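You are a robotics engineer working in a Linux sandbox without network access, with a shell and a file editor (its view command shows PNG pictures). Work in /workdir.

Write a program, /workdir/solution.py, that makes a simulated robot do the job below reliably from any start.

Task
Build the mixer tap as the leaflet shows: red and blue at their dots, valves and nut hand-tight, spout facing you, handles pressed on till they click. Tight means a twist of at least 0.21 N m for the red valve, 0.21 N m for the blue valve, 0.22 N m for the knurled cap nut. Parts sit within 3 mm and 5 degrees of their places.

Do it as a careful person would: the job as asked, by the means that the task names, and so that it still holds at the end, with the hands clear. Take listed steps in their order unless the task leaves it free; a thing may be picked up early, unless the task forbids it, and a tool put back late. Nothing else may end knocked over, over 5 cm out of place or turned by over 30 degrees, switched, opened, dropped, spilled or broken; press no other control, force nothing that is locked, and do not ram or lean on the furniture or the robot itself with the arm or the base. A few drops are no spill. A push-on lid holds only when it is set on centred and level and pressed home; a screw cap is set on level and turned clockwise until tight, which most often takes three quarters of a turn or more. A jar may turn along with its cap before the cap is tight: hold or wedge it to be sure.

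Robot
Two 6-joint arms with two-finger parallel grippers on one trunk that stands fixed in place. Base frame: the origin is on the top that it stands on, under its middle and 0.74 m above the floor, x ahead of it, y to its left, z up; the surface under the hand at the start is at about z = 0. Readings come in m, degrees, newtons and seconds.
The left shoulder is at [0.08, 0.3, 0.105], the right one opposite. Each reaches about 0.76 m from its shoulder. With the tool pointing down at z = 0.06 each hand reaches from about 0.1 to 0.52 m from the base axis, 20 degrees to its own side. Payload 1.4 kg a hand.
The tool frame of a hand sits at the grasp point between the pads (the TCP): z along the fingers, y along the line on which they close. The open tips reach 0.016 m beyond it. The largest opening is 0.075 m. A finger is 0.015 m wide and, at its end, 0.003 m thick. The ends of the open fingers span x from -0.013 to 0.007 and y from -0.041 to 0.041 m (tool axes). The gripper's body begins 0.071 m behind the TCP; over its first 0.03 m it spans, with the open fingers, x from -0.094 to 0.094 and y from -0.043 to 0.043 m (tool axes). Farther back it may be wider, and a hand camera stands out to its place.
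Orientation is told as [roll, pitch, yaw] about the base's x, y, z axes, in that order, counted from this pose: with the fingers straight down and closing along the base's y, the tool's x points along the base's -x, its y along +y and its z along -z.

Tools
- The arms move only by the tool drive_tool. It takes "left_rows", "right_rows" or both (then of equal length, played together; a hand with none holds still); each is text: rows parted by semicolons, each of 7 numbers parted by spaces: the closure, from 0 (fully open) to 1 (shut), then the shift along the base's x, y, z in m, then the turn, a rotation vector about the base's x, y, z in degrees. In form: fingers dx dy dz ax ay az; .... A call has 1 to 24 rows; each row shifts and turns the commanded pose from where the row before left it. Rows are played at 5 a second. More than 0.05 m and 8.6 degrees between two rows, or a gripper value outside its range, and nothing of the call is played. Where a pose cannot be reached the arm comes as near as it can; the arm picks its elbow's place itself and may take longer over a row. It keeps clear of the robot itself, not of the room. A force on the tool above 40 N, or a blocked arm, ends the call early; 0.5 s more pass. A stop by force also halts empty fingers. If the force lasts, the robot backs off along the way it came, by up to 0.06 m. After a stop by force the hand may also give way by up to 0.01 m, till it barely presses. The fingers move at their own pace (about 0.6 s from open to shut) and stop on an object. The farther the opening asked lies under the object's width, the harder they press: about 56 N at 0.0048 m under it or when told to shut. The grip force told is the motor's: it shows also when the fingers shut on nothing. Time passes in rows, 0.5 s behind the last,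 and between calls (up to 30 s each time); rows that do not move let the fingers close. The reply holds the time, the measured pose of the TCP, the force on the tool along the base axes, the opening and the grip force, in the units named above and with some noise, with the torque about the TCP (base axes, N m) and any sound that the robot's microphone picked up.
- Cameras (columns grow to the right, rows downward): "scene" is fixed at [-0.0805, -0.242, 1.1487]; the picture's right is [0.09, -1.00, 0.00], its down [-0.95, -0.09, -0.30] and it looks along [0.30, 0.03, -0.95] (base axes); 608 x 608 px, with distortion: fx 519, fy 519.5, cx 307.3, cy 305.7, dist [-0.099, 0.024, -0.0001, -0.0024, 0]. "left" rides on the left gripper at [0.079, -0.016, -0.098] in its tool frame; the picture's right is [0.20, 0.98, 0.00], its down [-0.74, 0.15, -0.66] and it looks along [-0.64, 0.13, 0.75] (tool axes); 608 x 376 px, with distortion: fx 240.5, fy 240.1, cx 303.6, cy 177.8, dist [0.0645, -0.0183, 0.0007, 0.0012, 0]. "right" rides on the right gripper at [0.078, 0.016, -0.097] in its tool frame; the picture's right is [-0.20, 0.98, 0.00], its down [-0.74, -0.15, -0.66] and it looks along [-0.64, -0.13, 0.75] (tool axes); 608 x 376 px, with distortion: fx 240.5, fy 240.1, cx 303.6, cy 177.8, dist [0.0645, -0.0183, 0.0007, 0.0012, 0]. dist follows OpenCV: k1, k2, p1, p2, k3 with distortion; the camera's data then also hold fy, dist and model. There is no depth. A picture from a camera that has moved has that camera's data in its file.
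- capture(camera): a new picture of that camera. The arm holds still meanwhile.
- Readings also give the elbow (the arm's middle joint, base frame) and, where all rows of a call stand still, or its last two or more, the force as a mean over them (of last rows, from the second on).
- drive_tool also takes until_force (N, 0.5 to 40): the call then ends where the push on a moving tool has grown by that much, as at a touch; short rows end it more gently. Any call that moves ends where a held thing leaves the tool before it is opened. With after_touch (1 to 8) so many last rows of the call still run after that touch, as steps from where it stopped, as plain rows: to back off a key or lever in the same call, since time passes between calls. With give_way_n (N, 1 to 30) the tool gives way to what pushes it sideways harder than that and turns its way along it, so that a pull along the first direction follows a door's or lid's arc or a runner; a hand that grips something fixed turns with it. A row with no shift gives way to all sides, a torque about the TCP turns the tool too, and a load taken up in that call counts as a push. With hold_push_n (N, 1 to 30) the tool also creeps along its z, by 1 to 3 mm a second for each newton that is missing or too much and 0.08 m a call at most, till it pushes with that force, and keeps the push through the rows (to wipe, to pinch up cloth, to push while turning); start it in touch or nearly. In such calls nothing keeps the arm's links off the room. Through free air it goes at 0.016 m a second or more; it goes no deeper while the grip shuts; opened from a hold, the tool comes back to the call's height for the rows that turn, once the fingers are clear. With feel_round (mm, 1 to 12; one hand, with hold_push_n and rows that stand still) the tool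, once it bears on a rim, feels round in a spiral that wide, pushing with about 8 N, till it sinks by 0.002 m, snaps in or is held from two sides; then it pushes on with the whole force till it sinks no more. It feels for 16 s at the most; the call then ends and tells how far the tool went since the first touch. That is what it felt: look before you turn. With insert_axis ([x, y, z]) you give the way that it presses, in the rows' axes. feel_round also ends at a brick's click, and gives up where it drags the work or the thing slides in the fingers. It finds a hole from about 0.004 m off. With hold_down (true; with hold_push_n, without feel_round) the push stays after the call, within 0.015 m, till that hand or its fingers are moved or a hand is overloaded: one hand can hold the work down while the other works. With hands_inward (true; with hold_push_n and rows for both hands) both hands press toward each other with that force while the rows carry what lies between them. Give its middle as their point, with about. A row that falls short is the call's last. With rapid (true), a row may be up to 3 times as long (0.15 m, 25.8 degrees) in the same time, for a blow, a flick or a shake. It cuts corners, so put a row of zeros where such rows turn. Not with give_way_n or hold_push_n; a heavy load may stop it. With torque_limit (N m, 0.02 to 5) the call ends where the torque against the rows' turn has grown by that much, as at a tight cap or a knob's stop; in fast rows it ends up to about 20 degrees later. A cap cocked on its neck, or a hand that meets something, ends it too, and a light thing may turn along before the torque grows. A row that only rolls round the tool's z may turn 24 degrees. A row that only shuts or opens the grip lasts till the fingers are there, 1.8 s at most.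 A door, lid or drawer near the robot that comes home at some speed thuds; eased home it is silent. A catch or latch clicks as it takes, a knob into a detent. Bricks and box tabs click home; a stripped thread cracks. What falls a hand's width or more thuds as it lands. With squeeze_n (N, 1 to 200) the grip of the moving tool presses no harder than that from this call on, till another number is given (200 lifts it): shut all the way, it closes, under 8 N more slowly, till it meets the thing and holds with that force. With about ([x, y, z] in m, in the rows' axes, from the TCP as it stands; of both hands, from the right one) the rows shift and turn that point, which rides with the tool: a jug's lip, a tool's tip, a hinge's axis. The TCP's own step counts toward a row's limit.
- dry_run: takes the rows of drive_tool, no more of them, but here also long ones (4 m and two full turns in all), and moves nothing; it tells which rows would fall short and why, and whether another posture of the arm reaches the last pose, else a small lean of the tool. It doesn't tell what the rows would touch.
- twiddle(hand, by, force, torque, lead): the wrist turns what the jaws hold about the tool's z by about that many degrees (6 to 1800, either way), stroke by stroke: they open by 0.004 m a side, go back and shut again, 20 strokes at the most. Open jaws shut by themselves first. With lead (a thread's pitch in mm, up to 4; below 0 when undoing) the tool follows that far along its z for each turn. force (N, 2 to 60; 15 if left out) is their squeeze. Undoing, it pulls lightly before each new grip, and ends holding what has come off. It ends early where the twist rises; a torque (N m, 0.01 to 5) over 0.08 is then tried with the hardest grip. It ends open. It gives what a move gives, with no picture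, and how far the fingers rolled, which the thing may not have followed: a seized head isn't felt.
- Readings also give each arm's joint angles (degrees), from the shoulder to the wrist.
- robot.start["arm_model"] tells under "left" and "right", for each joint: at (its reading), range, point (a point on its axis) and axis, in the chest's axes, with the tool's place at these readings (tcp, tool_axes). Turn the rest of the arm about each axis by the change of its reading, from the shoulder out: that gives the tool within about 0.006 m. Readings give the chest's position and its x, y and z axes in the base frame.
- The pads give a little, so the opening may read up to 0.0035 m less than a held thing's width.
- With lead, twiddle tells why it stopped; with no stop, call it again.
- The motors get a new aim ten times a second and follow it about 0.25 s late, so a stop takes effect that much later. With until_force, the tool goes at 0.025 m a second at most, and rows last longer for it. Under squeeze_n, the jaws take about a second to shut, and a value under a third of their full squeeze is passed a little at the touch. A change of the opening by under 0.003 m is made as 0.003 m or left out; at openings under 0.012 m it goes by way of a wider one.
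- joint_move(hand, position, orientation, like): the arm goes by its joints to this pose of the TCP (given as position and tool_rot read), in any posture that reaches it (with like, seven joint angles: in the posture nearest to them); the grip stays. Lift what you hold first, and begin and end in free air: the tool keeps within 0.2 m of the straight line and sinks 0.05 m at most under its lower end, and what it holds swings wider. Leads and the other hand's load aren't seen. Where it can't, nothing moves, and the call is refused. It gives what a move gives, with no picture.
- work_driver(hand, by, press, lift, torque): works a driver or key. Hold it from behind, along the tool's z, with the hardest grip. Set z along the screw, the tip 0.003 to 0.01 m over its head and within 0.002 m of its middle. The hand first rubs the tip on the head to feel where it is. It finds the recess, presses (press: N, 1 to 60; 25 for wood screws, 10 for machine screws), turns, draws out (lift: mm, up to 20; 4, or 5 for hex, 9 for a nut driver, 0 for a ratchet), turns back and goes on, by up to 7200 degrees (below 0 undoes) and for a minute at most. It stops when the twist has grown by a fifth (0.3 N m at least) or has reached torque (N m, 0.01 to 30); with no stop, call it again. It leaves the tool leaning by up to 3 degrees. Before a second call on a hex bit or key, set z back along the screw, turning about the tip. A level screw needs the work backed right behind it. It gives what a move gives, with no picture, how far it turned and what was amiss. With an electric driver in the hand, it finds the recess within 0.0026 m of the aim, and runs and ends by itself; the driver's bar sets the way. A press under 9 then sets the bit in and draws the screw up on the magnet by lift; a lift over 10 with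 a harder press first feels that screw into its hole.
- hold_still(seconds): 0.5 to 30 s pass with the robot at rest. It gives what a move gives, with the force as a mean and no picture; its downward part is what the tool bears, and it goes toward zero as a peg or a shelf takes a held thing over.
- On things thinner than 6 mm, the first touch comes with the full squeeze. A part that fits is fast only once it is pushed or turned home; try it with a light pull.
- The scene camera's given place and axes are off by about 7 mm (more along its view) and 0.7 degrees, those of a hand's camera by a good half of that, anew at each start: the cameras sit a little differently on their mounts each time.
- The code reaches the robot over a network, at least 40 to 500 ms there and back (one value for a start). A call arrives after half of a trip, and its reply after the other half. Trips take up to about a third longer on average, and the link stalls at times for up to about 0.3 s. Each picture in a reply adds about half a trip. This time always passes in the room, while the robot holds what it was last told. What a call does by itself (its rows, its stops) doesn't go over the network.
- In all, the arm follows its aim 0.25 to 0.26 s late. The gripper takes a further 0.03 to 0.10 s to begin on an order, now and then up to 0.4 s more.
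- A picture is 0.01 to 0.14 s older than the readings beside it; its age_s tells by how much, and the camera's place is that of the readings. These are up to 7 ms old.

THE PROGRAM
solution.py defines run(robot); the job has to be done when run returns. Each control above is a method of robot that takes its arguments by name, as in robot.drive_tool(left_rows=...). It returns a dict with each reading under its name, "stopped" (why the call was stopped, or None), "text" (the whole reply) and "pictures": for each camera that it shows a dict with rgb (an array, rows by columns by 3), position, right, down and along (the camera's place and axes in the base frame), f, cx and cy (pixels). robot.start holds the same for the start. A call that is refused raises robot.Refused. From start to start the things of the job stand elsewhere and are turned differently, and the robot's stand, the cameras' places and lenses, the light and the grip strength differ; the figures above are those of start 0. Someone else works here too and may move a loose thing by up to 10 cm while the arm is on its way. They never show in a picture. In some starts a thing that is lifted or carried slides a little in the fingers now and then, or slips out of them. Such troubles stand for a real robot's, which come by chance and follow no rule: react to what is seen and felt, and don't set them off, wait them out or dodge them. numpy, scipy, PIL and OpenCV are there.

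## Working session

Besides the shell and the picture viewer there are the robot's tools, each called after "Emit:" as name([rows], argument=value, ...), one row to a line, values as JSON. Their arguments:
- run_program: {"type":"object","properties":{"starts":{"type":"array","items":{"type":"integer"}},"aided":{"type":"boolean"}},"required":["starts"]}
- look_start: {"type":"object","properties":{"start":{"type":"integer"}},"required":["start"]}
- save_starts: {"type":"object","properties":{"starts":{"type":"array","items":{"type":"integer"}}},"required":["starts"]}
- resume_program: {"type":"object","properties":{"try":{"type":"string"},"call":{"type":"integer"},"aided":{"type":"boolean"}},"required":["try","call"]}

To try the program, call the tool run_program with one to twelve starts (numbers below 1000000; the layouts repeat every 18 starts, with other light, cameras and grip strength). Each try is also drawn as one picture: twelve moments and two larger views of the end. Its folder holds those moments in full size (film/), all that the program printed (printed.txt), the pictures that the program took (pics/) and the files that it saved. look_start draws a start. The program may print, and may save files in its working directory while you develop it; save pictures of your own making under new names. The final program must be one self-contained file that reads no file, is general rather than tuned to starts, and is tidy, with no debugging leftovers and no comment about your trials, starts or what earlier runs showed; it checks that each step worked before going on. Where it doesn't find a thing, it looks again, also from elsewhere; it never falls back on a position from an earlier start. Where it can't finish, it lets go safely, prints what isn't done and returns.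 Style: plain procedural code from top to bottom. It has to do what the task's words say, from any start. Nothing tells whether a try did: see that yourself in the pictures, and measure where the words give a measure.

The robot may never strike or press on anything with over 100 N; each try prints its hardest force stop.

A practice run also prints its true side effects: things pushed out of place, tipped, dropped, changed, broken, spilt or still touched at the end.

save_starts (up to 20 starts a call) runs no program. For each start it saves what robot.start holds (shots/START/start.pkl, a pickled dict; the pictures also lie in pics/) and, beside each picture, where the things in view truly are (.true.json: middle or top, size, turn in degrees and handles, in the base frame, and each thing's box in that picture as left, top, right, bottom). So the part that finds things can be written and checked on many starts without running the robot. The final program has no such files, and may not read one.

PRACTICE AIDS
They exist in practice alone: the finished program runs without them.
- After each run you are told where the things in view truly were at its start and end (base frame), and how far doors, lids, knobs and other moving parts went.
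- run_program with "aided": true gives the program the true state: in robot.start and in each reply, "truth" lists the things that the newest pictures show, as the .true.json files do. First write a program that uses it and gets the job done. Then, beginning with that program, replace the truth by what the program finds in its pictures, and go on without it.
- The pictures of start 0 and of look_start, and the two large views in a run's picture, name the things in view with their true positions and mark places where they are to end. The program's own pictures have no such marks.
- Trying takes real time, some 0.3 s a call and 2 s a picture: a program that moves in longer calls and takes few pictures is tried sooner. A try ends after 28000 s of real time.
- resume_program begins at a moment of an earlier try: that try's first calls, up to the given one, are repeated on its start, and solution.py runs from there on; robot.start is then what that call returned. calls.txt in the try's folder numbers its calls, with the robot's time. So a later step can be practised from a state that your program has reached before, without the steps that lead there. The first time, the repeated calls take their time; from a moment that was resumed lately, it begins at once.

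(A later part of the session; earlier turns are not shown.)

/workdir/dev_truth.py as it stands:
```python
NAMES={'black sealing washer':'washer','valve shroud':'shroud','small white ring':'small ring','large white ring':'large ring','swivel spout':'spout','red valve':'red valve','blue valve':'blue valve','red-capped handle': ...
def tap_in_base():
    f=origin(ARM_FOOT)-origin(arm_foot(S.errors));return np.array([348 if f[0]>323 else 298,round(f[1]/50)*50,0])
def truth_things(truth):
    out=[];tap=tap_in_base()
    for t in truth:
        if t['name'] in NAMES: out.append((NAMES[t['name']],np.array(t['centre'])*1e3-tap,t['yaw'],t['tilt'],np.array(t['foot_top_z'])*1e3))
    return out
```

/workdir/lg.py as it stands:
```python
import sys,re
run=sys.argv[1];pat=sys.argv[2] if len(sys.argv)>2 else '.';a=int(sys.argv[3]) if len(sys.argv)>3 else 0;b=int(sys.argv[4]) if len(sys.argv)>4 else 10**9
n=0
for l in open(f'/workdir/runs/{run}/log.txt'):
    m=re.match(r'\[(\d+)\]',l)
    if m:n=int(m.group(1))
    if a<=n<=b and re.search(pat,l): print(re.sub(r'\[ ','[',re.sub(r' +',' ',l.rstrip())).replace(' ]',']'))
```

```bash
cd /workdir; d=$(ls runs | grep ^0 | tail -1); python lg.py $d 'STEP|take|gripped|hold|peck|inserted|fitted|TRUE|HELD|stroke|tw|press|stopped' | cut -c1-160 | head -190
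```

```text
[924] fitted nut 0.64 0.89 0.97 [0.14 0.03 -0.39] tilt 0.95 yaw -180.0
[924] TRUE [0. 0. 130.] est-true [0.09 0.2 0.11] tilt 0 yaw -151.0
[929] tw 5 0.08 [3.3, 0.1, 3.2] 34.0 []
[930] tw 12 0.01 [-0.1, 0.3, 0.5] 34.0 []
[931] tw 18 0.05 [-1.0, -0.6, 0.7] 34.0 []
[932] tw 23 0.05 [-1.8, -0.8, 0.3] 34.0 []
[933] tw 29 0.08 [-1.5, -0.3, 0.6] 34.0 []
[934] tw 35 0.05 [1.0, -0.5, 0.0] 34.0 []
[935] tw 41 0.04 [0.7, 0.2, 2.8] 33.7 []
[936] tw 47 0.11 [-0.7, -0.1, -0.3] 33.7 []
[937] tw 53 0.06 [1.0, 0.2, 2.2] 33.7 []
[938] tw 59 -0.02 [1.2, 1.1, -0.8] 33.3 []
[939] tw 65 0.06 [-0.7, -0.3, -0.2] 33.0 []
[940] tw 71 0.23 [1.6, -0.8, 1.1] 33.0 []
[941] tw 76 0.18 [-1.4, -0.5, 1.3] 33.0 []
[942] tw 81 0.23 [1.0, -1.0, 0.6] 32.6 []
[943] tw 87 0.37 [-0.2, -0.8, 0.2] 32.6 []
[944] tw 92 0.57 [0.5, -1.1, 1.3] 32.6 []
[945] tw 97 0.63 [-0.1, -0.1, -0.9] 32.6 []
[946] tw 102 0.9 [2.9, -0.6, 3.2] 33.0 []
[947] tw 108 0.87 [1.3, -3.3, 1.5] 33.7 []
[948] tw 115 0.83 [-0.9, -1.9, 0.4] 34.0 []
[949] tw 124 0.25 [1.7, -0.5, 1.0] 31.3 []
[950] tw 131 0.28 [3.8, -1.6, 1.8] 28.2 []
[951] stopped stopped in row 2 (right hand): the held thing left the tool; the commanded pose is now the measured one []
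[951] tw 139 0.01 [1.1, -0.5, 1.1] 0.0 ['stopped in row 2 (right hand): the held thing left the tool; the commanded pose is now the measured one']
[952] tw 145 0.05 [2.7, 0.4, 1.1] 0.0 []
[955] fitted nut 0.65 0.82 0.66 [-0.64 0.01 -1.24] tilt 0.72 yaw -180.0
[955] TRUE [0. 0. 129.] est-true [-0.69 -0.12 0.26] tilt 0 yaw 120.0
[961] tw 5 0.12 [-2.4, -2.5, -0.3] 33.0 []
[962] tw 9 0.43 [0.1, -1.7, 0.8] 32.6 []
[963] tw 13 0.8 [3.0, -0.2, 0.8] 33.0 []
[964] tw 19 0.63 [1.3, -0.7, 0.7] 33.3 []
[965] tw 25 0.57 [-0.1, -0.5, 0.6] 33.7 []
[966] tw 34 0.07 [-0.9, 1.1, -0.9] 30.6 []
[967] stopped stopped in row 2 (right hand): the held thing left the tool; the commanded pose is now the measured one []
[967] tw 41 0.04 [0.3, -0.2, 0.0] 0.0 ['stopped in row 2 (right hand): the held thing left the tool; the commanded pose is now the measured one']
[968] tw 46 0.03 [-0.2, 0.6, 0.4] 0.0 []
[969] tw 52 0.03 [-1.3, -0.1, -1.9] 0.0 []
[970] tw 58 0.04 [0.1, 0.5, -0.6] 0.0 []
[971] tw 64 0.06 [-2.7, -1.8, -0.1] 0.0 []
[972] tw 70 0.01 [0.0, 0.4, 0.0] 0.0 []
[973] tw 76 0.01 [-0.6, 0.0, -0.2] 0.0 []
[974] tw 82 0.05 [1.7, 1.2, 0.7] 0.0 []
[975] tw 88 0.04 [1.9, 1.3, 1.4] 0.0 []
[976] tw 95 0.03 [-0.9, 0.4, -0.5] 0.0 []
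[977] tw 101 0.01 [-1.2, 0.0, -0.5] 0.0 []
[978] tw 106 0.04 [1.6, 0.3, 0.5] 0.0 []
[979] tw 113 0.05 [1.5, 0.4, 0.7] 0.0 []
[980] tw 118 0.06 [0.6, 0.2, 0.6] 0.0 []
[981] tw 124 0.03 [0.0, 0.6, 0.4] 0.0 []
[982] tw 130 0.02 [0.3, 0.8, -0.1] 0.0 []
[983] tw 136 0.03 [1.5, 0.0, 1.2] 0.0 []
[984] tw 142 0.04 [-0.7, 0.3, -0.5] 0.0 []
[987] fitted nut 0.69 0.91 0.69 [-0.05 1.09 -1.3] tilt 1.06 yaw -180.0
[987] TRUE [0. 0. 129.] est-true [-0.16 1.26 0.2] tilt 0 yaw 120.0
[993] tw 5 0.07 [0.4, 0.6, 0.8] 33.0 []
[994] tw 9 0.45 [-0.2, -2.7, 0.2] 32.6 []
[995] tw 13 0.7 [-1.0, -0.9, -0.7] 32.6 []
[996] tw 18 0.8 [2.3, -0.8, 1.4] 33.3 []
[997] tw 24 0.77 [0.8, 0.6, 0.2] 34.0 []
[998] tw 34 0.11 [1.3, 1.1, 0.9] 30.9 []
[999] tw 40 0.11 [-1.7, 1.2, 0.1] 28.6 []
[1000] tw 45 0.32 [0.6, 3.0, 0.0] 27.9 []
[1001] stopped stopped in row 2 (right hand): the held thing left the tool; the commanded pose is now the measured one []
[1001] tw 52 -0.02 [-0.6, 1.2, 0.0] 0.0 ['stopped in row 2 (right hand): the held thing left the tool; the commanded pose is now the measured one']
[1002] tw 58 0.03 [-0.3, -0.3, -1.1] 0.0 []
[1003] tw 63 0.02 [1.3, 1.1, 0.6] 0.0 []
[1004] tw 70 0.06 [-2.6, -1.7, -2.0] 0.0 []
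[1005] tw 76 0.03 [0.0, 0.9, -1.1] 0.0 []
[1006] tw 82 0.04 [-1.0, -0.5, -1.3] 0.0 []
[1007] tw 88 0.02 [-1.3, -0.3, 0.0] 0.0 []
[1008] tw 94 0.03 [1.3, 0.8, -1.4] 0.0 []
[1009] tw 100 0.03 [0.9, 0.6, 1.0] 0.0 []
[1010] tw 105 0.05 [0.0, -0.5, 0.8] 0.0 []
[1011] tw 112 0.02 [1.6, 0.7, 0.4] 0.0 []
[1012] tw 118 0.0 [1.4, 0.2, 0.6] 0.0 []
[1013] tw 124 0.02 [0.2, 0.3, -0.8] 0.0 []
[1014] tw 130 0.01 [-0.1, 0.0, -0.4] 0.0 []
[1015] tw 136 0.02 [-1.7, -1.2, -1.8] 0.0 []
[1016] tw 142 0.02 [-0.5, -0.5, 0.2] 0.0 []
[1019] fitted nut 0.62 0.84 1.0 [0.3 -1.55 0.06] tilt 1.15 yaw 180.0
[1019] TRUE [0. 0. 129.] est-true [0.08 -1.5 1.56] tilt 0 yaw 119.0
[1024] tw 4 0.36 [-0.4, -1.0, 0.4] 33.0 []
[1025] tw 10 0.36 [-1.1, -0.3, 0.1] 32.6 []
[1026] tw 13 0.49 [-1.4, -0.2, -0.9] 32.6 []
[1027] tw 19 0.75 [2.7, 1.0, 2.5] 32.6 []
[1028] stopped stopped in row 2 (right hand): the held thing left the tool; the commanded pose is now the measured one []
[1028] tw 29 0.0 [-0.5, 0.1, -0.2] 0.0 ['stopped in row 2 (right hand): the held thing left the tool; the commanded pose is now the measured one']
[1029] tw 35 0.04 [1.5, 1.2, 0.3] 0.0 []
[1030] tw 40 0.04 [1.8, 0.9, 1.8] 0.0 []
[1031] tw 46 0.02 [-0.1, 0.0, -0.3] 0.0 []
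[1032] tw 52 -0.05 [1.9, 2.3, 1.9] 0.0 []
[1033] tw 58 0.04 [-0.1, 0.1, 0.8] 0.0 []
[1034] tw 64 0.02 [0.8, 0.7, -0.4] 0.0 []
[1035] tw 70 0.05 [1.3, 1.4, 0.4] 0.0 []
[1036] tw 76 -0.01 [-0.3, 1.1, 0.1] 0.0 []
[1037] tw 82 0.01 [-0.1, 0.6, 0.2] 0.0 []
[1038] tw 88 0.01 [-1.0, 0.2, -0.3] 0.0 []
[1039] tw 94 0.02 [-0.7, 0.0, -0.7] 0.0 []
[1040] tw 100 0.09 [2.3, 0.8, 1.3] 0.0 []
[1041] tw 106 -0.01 [0.3, 1.4, 0.1] 0.0 []
[1042] tw 112 0.07 [2.6, 0.2, 0.9] 0.0 []
[1043] tw 118 0.02 [-0.9, 0.5, -0.7] 0.0 []
[1044] tw 125 0.01 [-0.1, 0.5, -0.5] 0.0 []
[1045] tw 131 0.06 [1.5, 0.4, 0.9] 0.0 []
[1046] tw 137 0.04 [-0.9, -0.2, -1.2] 0.0 []
[1047] tw 143 0.02 [0.6, -0.1, -0.2] 0.0 []
[1051] fitted nut 0.29 0.59 0.67 [-0.03 -0.89 -2.76] tilt 1.06 yaw -180.0
[1051] TRUE [0. 0. 129.] est-true [0. -1.09 -1.27] tilt 0 yaw 119.0
[1051] TRUE [-55. 1. 103.] est-true [1.3 -6.67 1.2] tilt 0 yaw -92.0
[1051] === STEP 12 red handle
[1051] take red handle lean 20 cost 1.77 (21, 50, 6) 5.5 [-11.56 16.13 108.15 39.37 98.27 31.6]
[1062] gripped 49.0 55.1 [-0.34 0.53 8.03]
[1064] hold red handle 0.5 0.75 [-1.06 -0.7 -0.36 -0.01 -0.07 0.61] 49.0
[1066] hold red handle 0.61 0.87 [-1.17 0.61 0.26 0.18 -0.12 1.17] 49.0
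[1066] HELD est-true [0.66 0.63 -1.04] along ray 1.3 tilt 1.0 true 1
[1068] hold red handle 0.58 0.83 [-0.25 -0.39 -0.15 -0.02 -0.06 0.48] 49.0
[1068] HELD est-true [-0.06 0.83 -0.43] along ray 0.5 tilt 0.4 true 1
[1070] peck 0 0 [0.25 0.25 2.84]
[1074] pecked [0.76 0.07 -9.9] inside -6
[1076] hold red handle 0.57 0.87 [0.01 0.16 -0.06 -0.07 -0. 0.28] 49.0
[1076] HELD est-true [0.04 1.05 -0.01] along ray 0.5 tilt 0.7 true 2
[1076] inserted [-0.35 0.72 117.25] 0.7
[1079] fitted red handle 0.64 0.85 1.0 [-0.06 0.74 0.09] tilt 0.35 yaw 128.56
[1079] TRUE [0. 76. 129.] est-true [-0.02 0.82 -1.21] tilt 0 yaw 130.0
[1082] fitted red handle 0.57 0.76 1.0 [0.2 1.04 0.08] tilt 0.26 yaw 126.83
[1082] TRUE [0. 76. 129.] est-true [0.23 0.99 -1.22] tilt 0 yaw 130.0
[1085] press [1.2 0.87 144.86] [0.7, 0.3, 5.5] []
[1086] press [1.56 0.68 144.54] [-2.5, -1.1, 6.4] []
[1087] press [1.6 0.88 144.3] [-1.0, -0.5, 9.4] []
[1088] press [1.07 1.62 144.19] [0.3, -1.2, 11.9] []
[1089] press [0.98 1.9 143.81] [-1.2, -1.1, 17.5] []
[1090] press [0.85 1.61 143.52] [-1.4, -2.5, 20.2] []
[1091] press [0.67 1.59 142.25] [-1.7, -1.5, 21.6] ['heard: snap']
[1094] fitted red handle 0.6 0.81 1.0 [0.3 0.94 -0.26] tilt 0.65 yaw 127.6
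[1094] TRUE [0. 76. 128.] est-true [0.14 0.94 -0.56] tilt 0 yaw 130.0
[1094] === STEP 13 blue handle
[1094] take blue handle lean -25 cost 3.77 (21, 50, 6) 5.5 [-10.17 4.99 131.83 50.94 114.15 -73.43]
[1103] gripped 49.0 55.2 [0.09 0.44 9.02]
[1105] hold blue handle 0.65 0.8 [0.89 -11.02 -0.69 -0.93 -0.03 0.52] 49.0
[1108] hold blue handle 0.57 0.87 [-0.1 0.21 -0.13 -0.02 -0.04 0.22] 49.0
[1108] HELD est-true [0.18 -2.21 0.53] along ray -0.5 tilt 0.9 true 11
[1111] hold blue handle 0.6 0.88 [-0.23 0.93 0.27 -0.01 0.08 -0.07] 49.0
[1111] HELD est-true [-0.24 -3.52 1.2] along ray -1.2 tilt 1.0 true 11
[1115] peck 0 0 [-1.07 0.29 3.22]
[1118] pecked [0.76 0.1 1.53] inside -6
[1120] hold blue handle 0.57 0.76 [0.48 0.8 -0.18 0.12 0.11 0.73] 49.0
[1120] HELD est-true [-1. 0.41 1.79] along ray -1.7 tilt 0.7 true 10
[1122] peck 0 0 [-0. -0.49 3.56]
[1125] pecked [1.18 -0.66 0.69] inside -6
[1127] hold blue handle 0.59 0.71 [1.68 18.71 -0.1 2.66 -0.49 -1.34] 49.0
[1127] HELD est-true [0.44 3.83 -0.67] along ray 0.7 tilt 19.4 true 11
[1130] peck 1 0 [-1.09 0.55 3.61]
[1133] pecked [-0.17 0.61 0.57] inside -6
[1135] hold blue handle 0.64 0.75 [0.43 -17. -0.11 -2. 0.07 -0.38] 49.0
[1135] HELD est-true [-2.62 -1.68 -0.74] along ray 1.7 tilt 16.8 true 9
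[1137] peck -1 0 [1.4 -0.37 1.66]
[1139] pecked [1.4 -0.1 1.46] inside -6
[1141] hold blue handle 0.66 0.86 [-0.5 8.92 -0.31 0.5 0.34 -0.45] 49.0
[1141] HELD est-true [0.26 -0.32 1.63] along ray -1.6 tilt 9.7 true 9
[1145] peck 2 0 [-1.95 -0.12 2.58]
[1149] pecked [-0.69 1.36 -7.89] inside -6
[1153] hold blue handle 0.65 0.85 [-0.53 -10.46 0.48 -0.94 -0.01 -0.68] 49.0
[1153] HELD est-true [-1.2 0.41 1.89] along ray -1.8 tilt 11.5 true 3
[1153] inserted [-1.98 -2.69 116.46] 11.46
[1156] fitted blue handle 0.59 0.82 1.0 [-0.94 -1.16 -1.14] tilt 1.19 yaw -111.18
[1156] TRUE [0. -76. 129.] est-true [-0.76 -0.93 -2.45] tilt 0 yaw 70.0
[1159] fitted blue handle 0.58 0.84 0.99 [0.59 -0.52 -1.19] tilt 0.66 yaw -111.84
[1159] TRUE [0. -76. 129.] est-true [0.59 -0.36 -2.49] tilt 0 yaw 70.0
[1161] press [1.46 0.24 144.18] [0.1, -0.5, 4.7] []
[1162] press [1.47 0.38 143.85] [0.2, 0.2, 9.3] []
[1163] press [1.39 0.85 143.63] [-1.1, 0.2, 12.8] []
[1164] press [1.72 0.7 143.44] [-0.9, -0.4, 16.5] []
[1165] press [1.63 -0.21 142.24] [-3.0, -1.2, 20.0] ['heard: snap']
[1168] fitted blue handle 0.61 0.83 1.0 [1.07 -0.4 -1.29] tilt 1.32 yaw -108.77
[1168] TRUE [0. -76. 128.] est-true [0.76 -0.31 -1.59] tilt 0 yaw 70.0
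```

```bash
cd /workdir; ls; wc -l src/*.py; cat mk.py; cat dev_head.py; cat t9.py
```

```text
ba.py
cal.py
cam.py
d1.py
d2.py
dev_head.py
dev_truth.py
e1.py
errfit.py
ffit.py
ffit2.py
ffit3.py
ffit4.py
g1.py
g2.py
g3.py
g4.py
g5.py
g6.py
g7.py
g8.py
g9.py
gfit.py
hb.py
kin.py
lg.py
lib0.py
mk.py
mont.py
off.py
p1.py
pics
runs
s1.py
s2.py
shots
solution.py
src
start0
t.py
t1.py
t10.py
t2.py
t3.py
t4.py
t5.py
t6.py
t7.py
t8.py
t9.py
truepose.py
v
  188 src/a_base.py
  197 src/b_move.py
  232 src/c_see.py
  128 src/d_shapes.py
  192 src/e_calib.py
  242 src/f_find.py
  103 src/g_plan.py
  157 src/h_handle.py
  218 src/i_steps.py
   69 src/j_run.py
 1726 total
import sys,glob,base64,zlib
def core(): return ''.join(open(f).read() for f in sorted(glob.glob('/workdir/src/*.py')))
if __name__=='__main__':
    s=core()
    if sys.argv[1]=='final':
        s='\n'.join(l for l in s.split('\n') if not l.rstrip().endswith('#D')).rstrip()+'\n'
    else:
        st=repr(base64.b64encode(zlib.compress(open(sys.argv[2],'rb').read())).decode()) if len(sys.argv)>2 else None
        s+=open('/workdir/dev_head.py').read()+open(sys.argv[1]).read()+f'\ndef run(robot): dev_run(robot,body,{st})\n'
    compile(s,'solution.py','exec');open('/workdir/solution.py','w').write(s)
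# ---- development harness
import pickle,time,traceback,os,io,base64,zlib
np.set_printoptions(precision=2,suppress=True,linewidth=220)
LOG=io.StringIO()
def note(*a):
    print('[%d]'%getattr(getattr(S,'robot',None),'count',0),*[round(float(x),2) if isinstance(x,(float,np.floating)) else x for x in a],file=LOG)
class Spy:
    def __init__(s,robot,count=0): s._r=robot;s.count=count;s.start=robot.start;s.Refused=robot.Refused;s.log=[];s.truth=robot.start.get('truth')
    def __getattr__(s,name):
        def f(**kw):
            r=getattr(s._r,name)(**kw);s.count+=1
            if r.get('truth'): s.truth=r['truth']
            l={k:v for k,v in r.items() if k!='pictures'};l['pictures']={k:{a:b for a,b in c.items() if a!='rgb'} for k,c in (r.get('pictures') or {}).items()}
            s.log.append(dict(n=s.count,name=name,kw=kw,reply=l,errors=getattr(S,'errors',None),foot=getattr(S,'foot_guess',None)));return r
        return f
class Pk(pickle.Pickler):
    def persistent_id(s,o):
        if isinstance(o,Record) and hasattr(o,'grips'): return ('kind',o.name)
        if o is Record: return ('cls','')
class Un(pickle.Unpickler):
    def persistent_load(s,p): return Record if p[0]=='cls' else {**KINDS,'tray':TRAY,'rest':REST}[p[1]]
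def checkpoint(name):
    d={k:v for k,v in vars(S).items() if k!='robot'}
    d['reading']={k:v for k,v in d['reading'].items() if k!='pictures'}
    v=d.get('open_view')
    if v: d['open_view']=Record(free=v.free,lens=v.lens,dist=v.dist)
    with open('cp_%s.pkl'%name,'wb') as f: Pk(f).dump((S.robot.count,d))
    note('checkpoint',name)
def dev_run(robot,body,state=None):
    t0=time.time();c0=time.process_time();count=0;S.clutter=[];S.lost_at=None
    if state: count,d=Un(io.BytesIO(zlib.decompress(base64.b64decode(state)))).load();vars(S).update(d)
    spy=Spy(robot,count);S.robot=spy
    try: body(spy)
    except Exception: e=traceback.format_exc();note(e);print(e[-900:])
    finally:
        print('calls',spy.count,'real %.0f cpu %.0f'%(time.time()-t0,time.process_time()-c0))
        pickle.dump(spy.log,open('calls.pkl','wb'));open('log.txt','w').write(LOG.getvalue());pickle.dump(KEPT,open('kept.pkl','wb'))
KEPT=[]
def keep(view,tag,items):
    KEPT.append(dict(call=view.call,tag=tag,items=items,hold=getattr(S,'hold',None),truth=S.robot.truth,held=S.held.kind.name if S.held else None,things=[(i.kind.name,i.pose,i.fitted) for i in S.things]))

exec(open('/workdir/dev_truth.py').read())
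ASSIST=True
def said(): return [l for l in S.reading['text'].split('\n') if not l.startswith(('left','right','chest','t:'))]
def truth_near(sort,pose):
    est=carry(pose,sort.middle if sort.name!='spout' else SPOUT_MID);T=[t for t in truth_things(S.robot.truth or []) if t[0]==sort.name]
    return est,(min(T,key=lambda t:length(t[1]-est)) if T else None)
def truth_of(item):
    est,t=truth_near(item.kind,item.pose)
    if t: note('   TRUE',t[1],'est-true',est-t[1],'tilt',t[3],'yaw',t[2])
def assist(view,tap):
    P=held_pose(tap);est,t=truth_near(S.held.kind,P)
    if t:
        ray=unit(est-origin(inverse(tap)@view.eye));d=(est-t[1])@ray
        note('   HELD est-true',est-t[1],'along ray %.1f'%d,'tilt %.1f true %s'%(tilt(P),t[3]))
        if ASSIST and S.held.kind.name!='spout': S.hold=inverse(view.tool)@tap@shift(-d*ray)@P
SPOUT_MID=[54,0,38]
def body(robot):
    if not hasattr(S,'q'): get_ready(robot)
    if not hasattr(S,'done'): prepare();S.done=0;checkpoint('prep')
    while S.done<len(STEPS):
        job=STEPS[S.done];note('=== STEP',S.done,job.kind.name)
        fit_part(job);S.done+=1;checkpoint('s%d'%S.done)
```

```bash
cd /workdir; cat src/a_base.py src/b_move.py
```

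```text
"""Builds the mixer tap of the leaflet with the right arm.

Lengths are in mm and angles in degrees. The world frame lies on the table under the
tap's post, with y toward the red dot. A part's frame has its origin at the middle of
its foot and z along its axis. Poses are 4 x 4 matrices.
"""
import itertools

import cv2
import numpy as np
from scipy.spatial.transform import Rotation


class Record:
    """A bundle of named values."""

    def __init__(self, **values):
        self.__dict__.update(values)


class Failed(Exception):
    """A step did not work out."""


S = Record()
UP = np.array([0.0, 0.0, 1.0])


# ---------------------------------------------------------------- geometry

def unit(v):
    return v / np.maximum(np.linalg.norm(v, axis=-1, keepdims=True), 1e-9)


def length(v):
    return np.linalg.norm(v, axis=-1)


def shift(p):
    p = np.asarray(p, float)
    pose = np.zeros(p.shape[:-1] + (4, 4)) + np.eye(4)
    pose[..., :3, 3] = p
    return pose


def spin(axis, angle):
    """Turns about the x (0), y (1) or z (2) axis."""
    angle = np.radians(angle)
    i, j = (axis + 1) % 3, (axis + 2) % 3
    pose = np.zeros(np.shape(angle) + (4, 4)) + np.eye(4)
    pose[..., i, i] = pose[..., j, j] = np.cos(angle)
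    pose[..., j, i] = np.sin(angle)
    pose[..., i, j] = -np.sin(angle)
    return pose


def motion(x):
    """The pose of a rotation vector followed by a shift."""
    x = np.asarray(x, float)
    pose = shift(x[..., 3:])
    pose[..., :3, :3] = Rotation.from_rotvec(x[..., :3], degrees=True).as_matrix()
    return pose


def numbers(pose):
    """The inverse of motion."""
    turn = Rotation.from_matrix(pose[..., :3, :3]).as_rotvec(degrees=True)
    return np.concatenate([turn, pose[..., :3, 3]], axis=-1)


def inverse(pose):
    return np.linalg.inv(pose)


def carry(pose, points):
    return np.asarray(points, float) @ np.swapaxes(pose[..., :3, :3], -1, -2) + (
        pose[..., None, :3, 3] if np.ndim(points) > 1 else pose[..., :3, 3])


def origin(pose):
    return pose[..., :3, 3]


def tilt(pose):
    return np.degrees(np.arccos(np.clip(pose[..., 2, 2], -1, 1)))


def azimuth(v):
    return np.degrees(np.arctan2(v[..., 1], v[..., 0]))


def wrap(angle):
    return (angle + 180) % 360 - 180


def grid(*axes):
    return np.array(list(itertools.product(*axes)), float)


# ---------------------------------------------------------------- the arm's model

DOWN = np.diag([-1.0, 1.0, -1.0, 1.0])
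ARM_FOOT = shift([60, -300, 0])
LINKS = np.array([[0, 0, 0], [20, 0, 105], [0, 0, 264], [245, 0, 60], [0, 0, -74], [0, 0, 0]])
AXES = (2, 1, 1, 1, 0, 2)
SENSES = np.array([1, 1, 1, 1, -1, -1])
ZEROS = np.array([0, 0, 90, 90, 90, 0])
WRIST_TO_TOOL = shift([-44, 0, -166.25]) @ DOWN
LIMITS = np.array([[-148, -88, 2, -88, 2, -118], [173, 118, 175, 88, 178, 118]])
CAMERA_MOUNT = motion([-29.49, -36.28, 96.84, 78.7, 16.0, -98.6])

# How far the true arm may differ from its readings: joint offsets, sag per N m,
# the pose of its foot in the world, and the camera on its mount.
ERROR_SPREAD = np.array([0.01, 3, 3, 3, 3, 3, 0, 0.3, 0.4, 0.8, 0.8, 0,
                         0.3, 0.3, 20, 200, 200, 3, 0.3, 0.3, 0.3, 2.5, 2.5, 3.5]) + 1e-4


def joint_frames(q):
    frames, pose = [], np.eye(4)
    for j in range(6):
        pose = pose @ shift(LINKS[j]) @ spin(AXES[j], SENSES[j] * (q[..., j] - ZEROS[j]))
        frames.append(pose)
    return frames


def forward(q):
    return joint_frames(q)[5] @ WRIST_TO_TOOL


def backward(pose):
    """The joint angles for a pose of the tool over the arm's foot; NaN beyond reach."""
    wrist = pose @ inverse(WRIST_TO_TOOL)
    q1 = azimuth(origin(wrist))
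    m = spin(2, -q1) @ wrist
    pitch = np.arctan2(m[..., 0, 2], m[..., 2, 2])
    out = m[..., 0, 3] + 74 * np.sin(pitch) - 20
    up = m[..., 2, 3] + 74 * np.cos(pitch) - 105
    span, upper, fore = np.hypot(out, up), 264, np.hypot(245, 60)
    with np.errstate(invalid="ignore"):
        q2 = np.arctan2(out, up) - np.arccos((span**2 + upper**2 - fore**2) / (2 * span * upper))
    forearm = np.arctan2(out - upper * np.sin(q2), up - upper * np.cos(q2)) - np.arctan2(245, 60)
    angles = [np.radians(q1), q2, forearm - q2, pitch - forearm,
              np.arcsin(np.clip(m[..., 1, 2], -1, 1)), -np.arctan2(m[..., 1, 0], m[..., 1, 1])]
    return np.degrees(np.stack(angles, axis=-1)) + ZEROS


def weight_torques(q):
    frames = joint_frames(q)
    masses = ((3, 12.0, origin(frames[2])), (4, 7.0, origin(frames[3])),
              (6, 11.0, carry(frames[5], [0, 0, -40])))
    torques = [sum(weight * np.sum(np.cross(at - origin(frames[j]), -UP) * frames[j][..., :3, AXES[j]], -1)
                   for last, weight, at in masses if j < last) for j in range(6)]
    return np.stack(torques, axis=-1) * SENSES / 1000


def arm_foot(errors):
    return shift(S.foot_guess) @ motion(errors[12:18])


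def true_tool(q, errors=None):
    """Where the tool is in the world when the joints read q."""
    errors = S.errors if errors is None else errors
    return arm_foot(errors) @ forward(q + errors[:6] + errors[6:12] * weight_torques(q))


def true_mount(errors):
    return CAMERA_MOUNT @ motion(errors[18:])


def joints_for(pose):
    """What the joints must read for the tool to be at this pose in the world."""
    q = backward(inverse(arm_foot(S.errors)) @ pose) - S.errors[:6]
    return q - S.errors[6:12] * weight_torques(q - S.errors[6:12] * weight_torques(q))


def joint_margin(q):
    return np.nan_to_num(np.minimum(q - LIMITS[0], LIMITS[1] - q).min(-1), nan=-99)


def attitude(heading, lean):
    """Fingers down, closing level, and leaning toward the heading."""
    return spin(2, heading) @ spin(1, -np.asarray(lean, float)) @ DOWN


def bearing(point):
    return azimuth(point - origin(arm_foot(S.errors)))


# ---------------------------------------------------------------- room to move

FINGER_TIP = 15.0
FINGER_BACK = [[5.5, 0.1, 14.6], [6.3, 2.5, 14.7], [6.3, 7.5, -12.6], [6.3, 13.9, -28.2], [6.3, 22.6, -48.9],
               [6.3, 26, -56], [6.3, 27, -75]]
FINGER_PAD = [[5.5, 0.1, 14.6], [-4.5, 0, 14.5], [-17.4, 0.1, 0.4], [-32.1, 1.1, -15.7], [-46.8, 2.1, -32.2],
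              [-80, 2, -70]]
FINGER_BALLS = np.array(
    [[x, out, z, r] for z, out, r, xs in (
        (13.5, 1.5, 2, (-4, 0, 4)), (8, 2, 2.5, (-9, -2, 4)), (1, 2.5, 3, (-14, -5, 4)),
        (-9, 3.5, 4.5, (-21, -9, 3)), (-23, 6, 7, (-31, -16, 0)), (-41, 10, 11, (-46, -25, -4)),
        (-60, 12, 14, (-74, -50, -27, -6))) for x in xs])
HAND_BALLS = np.array(
    [[x, y, -88, 20] for x in (-76, -44, -10) for y in (-28, 0, 28)]
    + [[-44, 0, -125, 34], [-44, 0, -166, 46], [20, 12, -110, 8], [50, 16, -110, 8], [84, 16, -107, 20]])
ARM_BALLS = np.array([[0, 0, 0, 55], [60, 0, 60, 50], [150, 0, 60, 45], [245, 0, 60, 50]])
HIGH_POSTURES = backward(shift([[280, 0, 270], [150, 0, 230], [400, 0, 250]]) @ attitude(0, [35, 12, 42]))


def block(centre, half, top, rounding=0.0, yaw=0.0):
    """An upright obstacle with a rounded rectangle for its footprint."""
    return [centre[0], centre[1], np.cos(np.radians(yaw)), np.sin(np.radians(yaw)),
            half[0] - rounding, half[1] - rounding, rounding, top]


def pillar(centre, radius, top):
    return block(centre, (radius, radius), top, radius)


def distances(points, blocks):
    """The distance from each point to each obstacle."""
    cx, cy, cos, sin, hx, hy, rounding, top = np.array(blocks, np.float32).T
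    points = points.astype(np.float32)
    x, y = points[..., 0, None] - cx, points[..., 1, None] - cy
    a, b = abs(x * cos + y * sin) - hx, abs(y * cos - x * sin) - hy
    side = np.hypot(np.maximum(a, 0), np.maximum(b, 0)) + np.minimum(np.maximum(a, b), 0) - rounding
    above = points[..., 2, None] - top
    return np.hypot(np.maximum(side, 0), np.maximum(above, 0)) + np.minimum(np.maximum(side, above), 0)


def hand_balls(opening):
    fingers = [FINGER_BALLS * [1, side, 1, 1] + [0, side * opening / 2, 0, 0] for side in (1, -1)]
    return np.concatenate(fingers + [HAND_BALLS])


def clearances(poses, balls, blocks):
    """The room between each obstacle and the balls, carried by each pose."""
    poses = np.reshape(poses, (-1, 4, 4))
    pieces = [(distances(carry(poses[i:i + 50], balls[:, :3]), blocks) - balls[:, 3:]).min(1)
              for i in range(0, len(poses), 50)]
    return np.concatenate(pieces + [np.zeros((0, len(blocks)))])


def arm_room(q, balls, blocks):
    """The room between each obstacle and the forearm or the hand's balls, at each set of joint angles."""
    forearm = arm_foot(S.errors) @ joint_frames(q + S.errors[:6])[2]
    return np.minimum(clearances(true_tool(q), balls, blocks), clearances(forearm, ARM_BALLS, blocks))


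# ---------------------------------------------------------------- moving

def take_reading(reply):
    S.reading = reply
    pose = shift(np.array(reply["right_position"]) * 1000)
    pose[:3, :3] = Rotation.from_euler("xyz", reply["right_tool_rot"], degrees=True).as_matrix()
    told = np.delete(reply["right_joint angles"], 2)
    finer = backward(inverse(ARM_FOOT) @ pose @ DOWN)
    S.q = finer if np.all(abs(finer - told) < 1) else told
    S.opening = reply["right_opening"] * 1000


def tool():
    return true_tool(S.q)


def row_texts(path, closure):
    poses = forward(np.array(path))
    turns = numbers(poses[1:] @ inverse(poses[:-1]))[:, :3]
    steps = np.diff(origin(poses), axis=0) / 1000
    return ["%.4f %.6f %.6f %.6f %.4f %.4f %.4f" % (closure, *step, *turn) for step, turn in zip(steps, turns)]


def drive(rows, **options):
    """Plays rows and tells whether they went to their end."""
    for i in range(0, len(rows), 24):
        try:
            take_reading(S.robot.drive_tool(right_rows=";".join(rows[i:i + 24]), **options))
        except S.robot.Refused as refusal:
            raise Failed("a move was refused: %s" % refusal)
        if S.reading["stopped"] or "out of reach" in S.reading["text"]:
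            note("stopped", S.reading["stopped"], [l for l in S.reading["text"].split("\n") if "reach" in l])  #D
            return False
    return True


def play(path, **options):
    """Shifts the arm's aim along a path of joint angles."""
    return drive(row_texts(path, S.closure), **options)


def joint_line(a, b, step=28.0):
    ends = forward(np.array([a, b]))
    turn = length(numbers(ends[1] @ inverse(ends[0]))[:3])
    count = int(max(length(origin(ends[1]) - origin(ends[0])) / step, turn / 6.5, abs(b - a).max() / 6.5)) + 1
    while True:
        path = a + (b - a) * np.linspace(0, 1, count + 1)[:, None]
        poses = forward(path)
        turns = length(numbers(poses[1:] @ inverse(poses[:-1]))[:, :3])
        if turns.max() < 8 and length(np.diff(origin(poses), axis=0)).max() < 1.5 * step:
            return path
        count += 1


def route(start, goal, balls, blocks, margin=18.0):
    """A path of joint angles that rises just as far as it must to keep clear of things."""
    best, best_room = None, -np.inf
    shares = sorted(itertools.product((0, 0.2, 0.45, 1), repeat=2), key=sum)
    for high, (a, b) in itertools.product(HIGH_POSTURES, shares):
        corners = [start] + [q + share * (high - q) * [0, 1, 1, 1, 1, 0]
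                             for q, share in ((start, a), (goal, b)) if share] + [goal]
        fine = np.concatenate([joint_line(p, q, 12) for p, q in zip(corners, corners[1:])])
        room = arm_room(fine, balls, blocks)
        way = np.r_[0, np.cumsum(length(np.diff(origin(forward(fine)), axis=0)))][:, None]
        need = np.minimum(margin, np.minimum(room[0] + 0.2 * way, room[-1] + 0.2 * (way[-1] - way)) - 3)
        if (room - need).min() > best_room:
            best, best_room = corners, (room - need).min()
        if best_room >= 0:
            break
    if best_room < -margin / 2:
        raise Failed("no clear way for the arm")
    return np.concatenate([joint_line(p, q) for p, q in zip(best, best[1:])])


def travel(goal):
    """Goes through free air to these joint angles."""
    for _ in range(2):
        path = route(S.q, goal, moving_balls(), obstacles())
        if play(np.r_[path, path[-1:]]):
            return
        check_hold()
    raise Failed("the arm was stopped on its way")


def try_travel(goal):
    try:
        travel(goal)
    except Failed:
        return False
    return True


def glide(pose, step=12.0, **options):
    """Goes straight to a pose from where the tool has got to."""
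    start = tool()
    way = np.r_[numbers(pose @ inverse(start))[:3], origin(pose) - origin(start)]
    count = int(max(length(way[3:]) / step, length(way[:3]) / 6)) + 1
    moves = np.linspace(0, 1, count + 1)[:, None] * way
    path = joints_for(shift(origin(start)) @ motion(moves) @ shift(-origin(start)) @ start)
    if np.isnan(path).any():
        raise Failed("a pose is out of reach")
    return play(path, **options)


def lifted(pose, height):
    return shift(height * UP) @ pose


def raised(pose, height):
    """A pose of the tool so much higher, leaning outward where the arm can't reach it otherwise."""
    pivot = shift(origin(pose)) @ spin(2, bearing(origin(pose)))
    poses = lifted(pivot @ spin(1, -np.arange(0, 31, 3)) @ inverse(pivot) @ pose, height)
    return poses[np.argmax(np.minimum(joint_margin(joints_for(poses)), 3))]


def withdraw(height):
    glide(raised(tool(), height), 10)


def nudge(way, step=12.0, **options):
    """Shifts the arm's aim, whether the tool can follow or not."""
    count = int(length(np.array(way, float)) / step) + 1
    row = "%.4f %.6f %.6f %.6f 0 0 0" % (S.closure, *(arm_foot(S.errors)[:3, :3].T @ way / count / 1000))
    return drive([row] * count, **options)


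def set_opening(opening, **options):
    S.closure = float(np.clip(1 - opening / 75, 0, 1))
    play([S.q, S.q], **options)


def look():
    picture = S.robot.capture(camera="right")["pictures"]["right"]
    view = make_view(picture, S.q, S.opening)
    view.call = S.robot.count  #D
    return view
```

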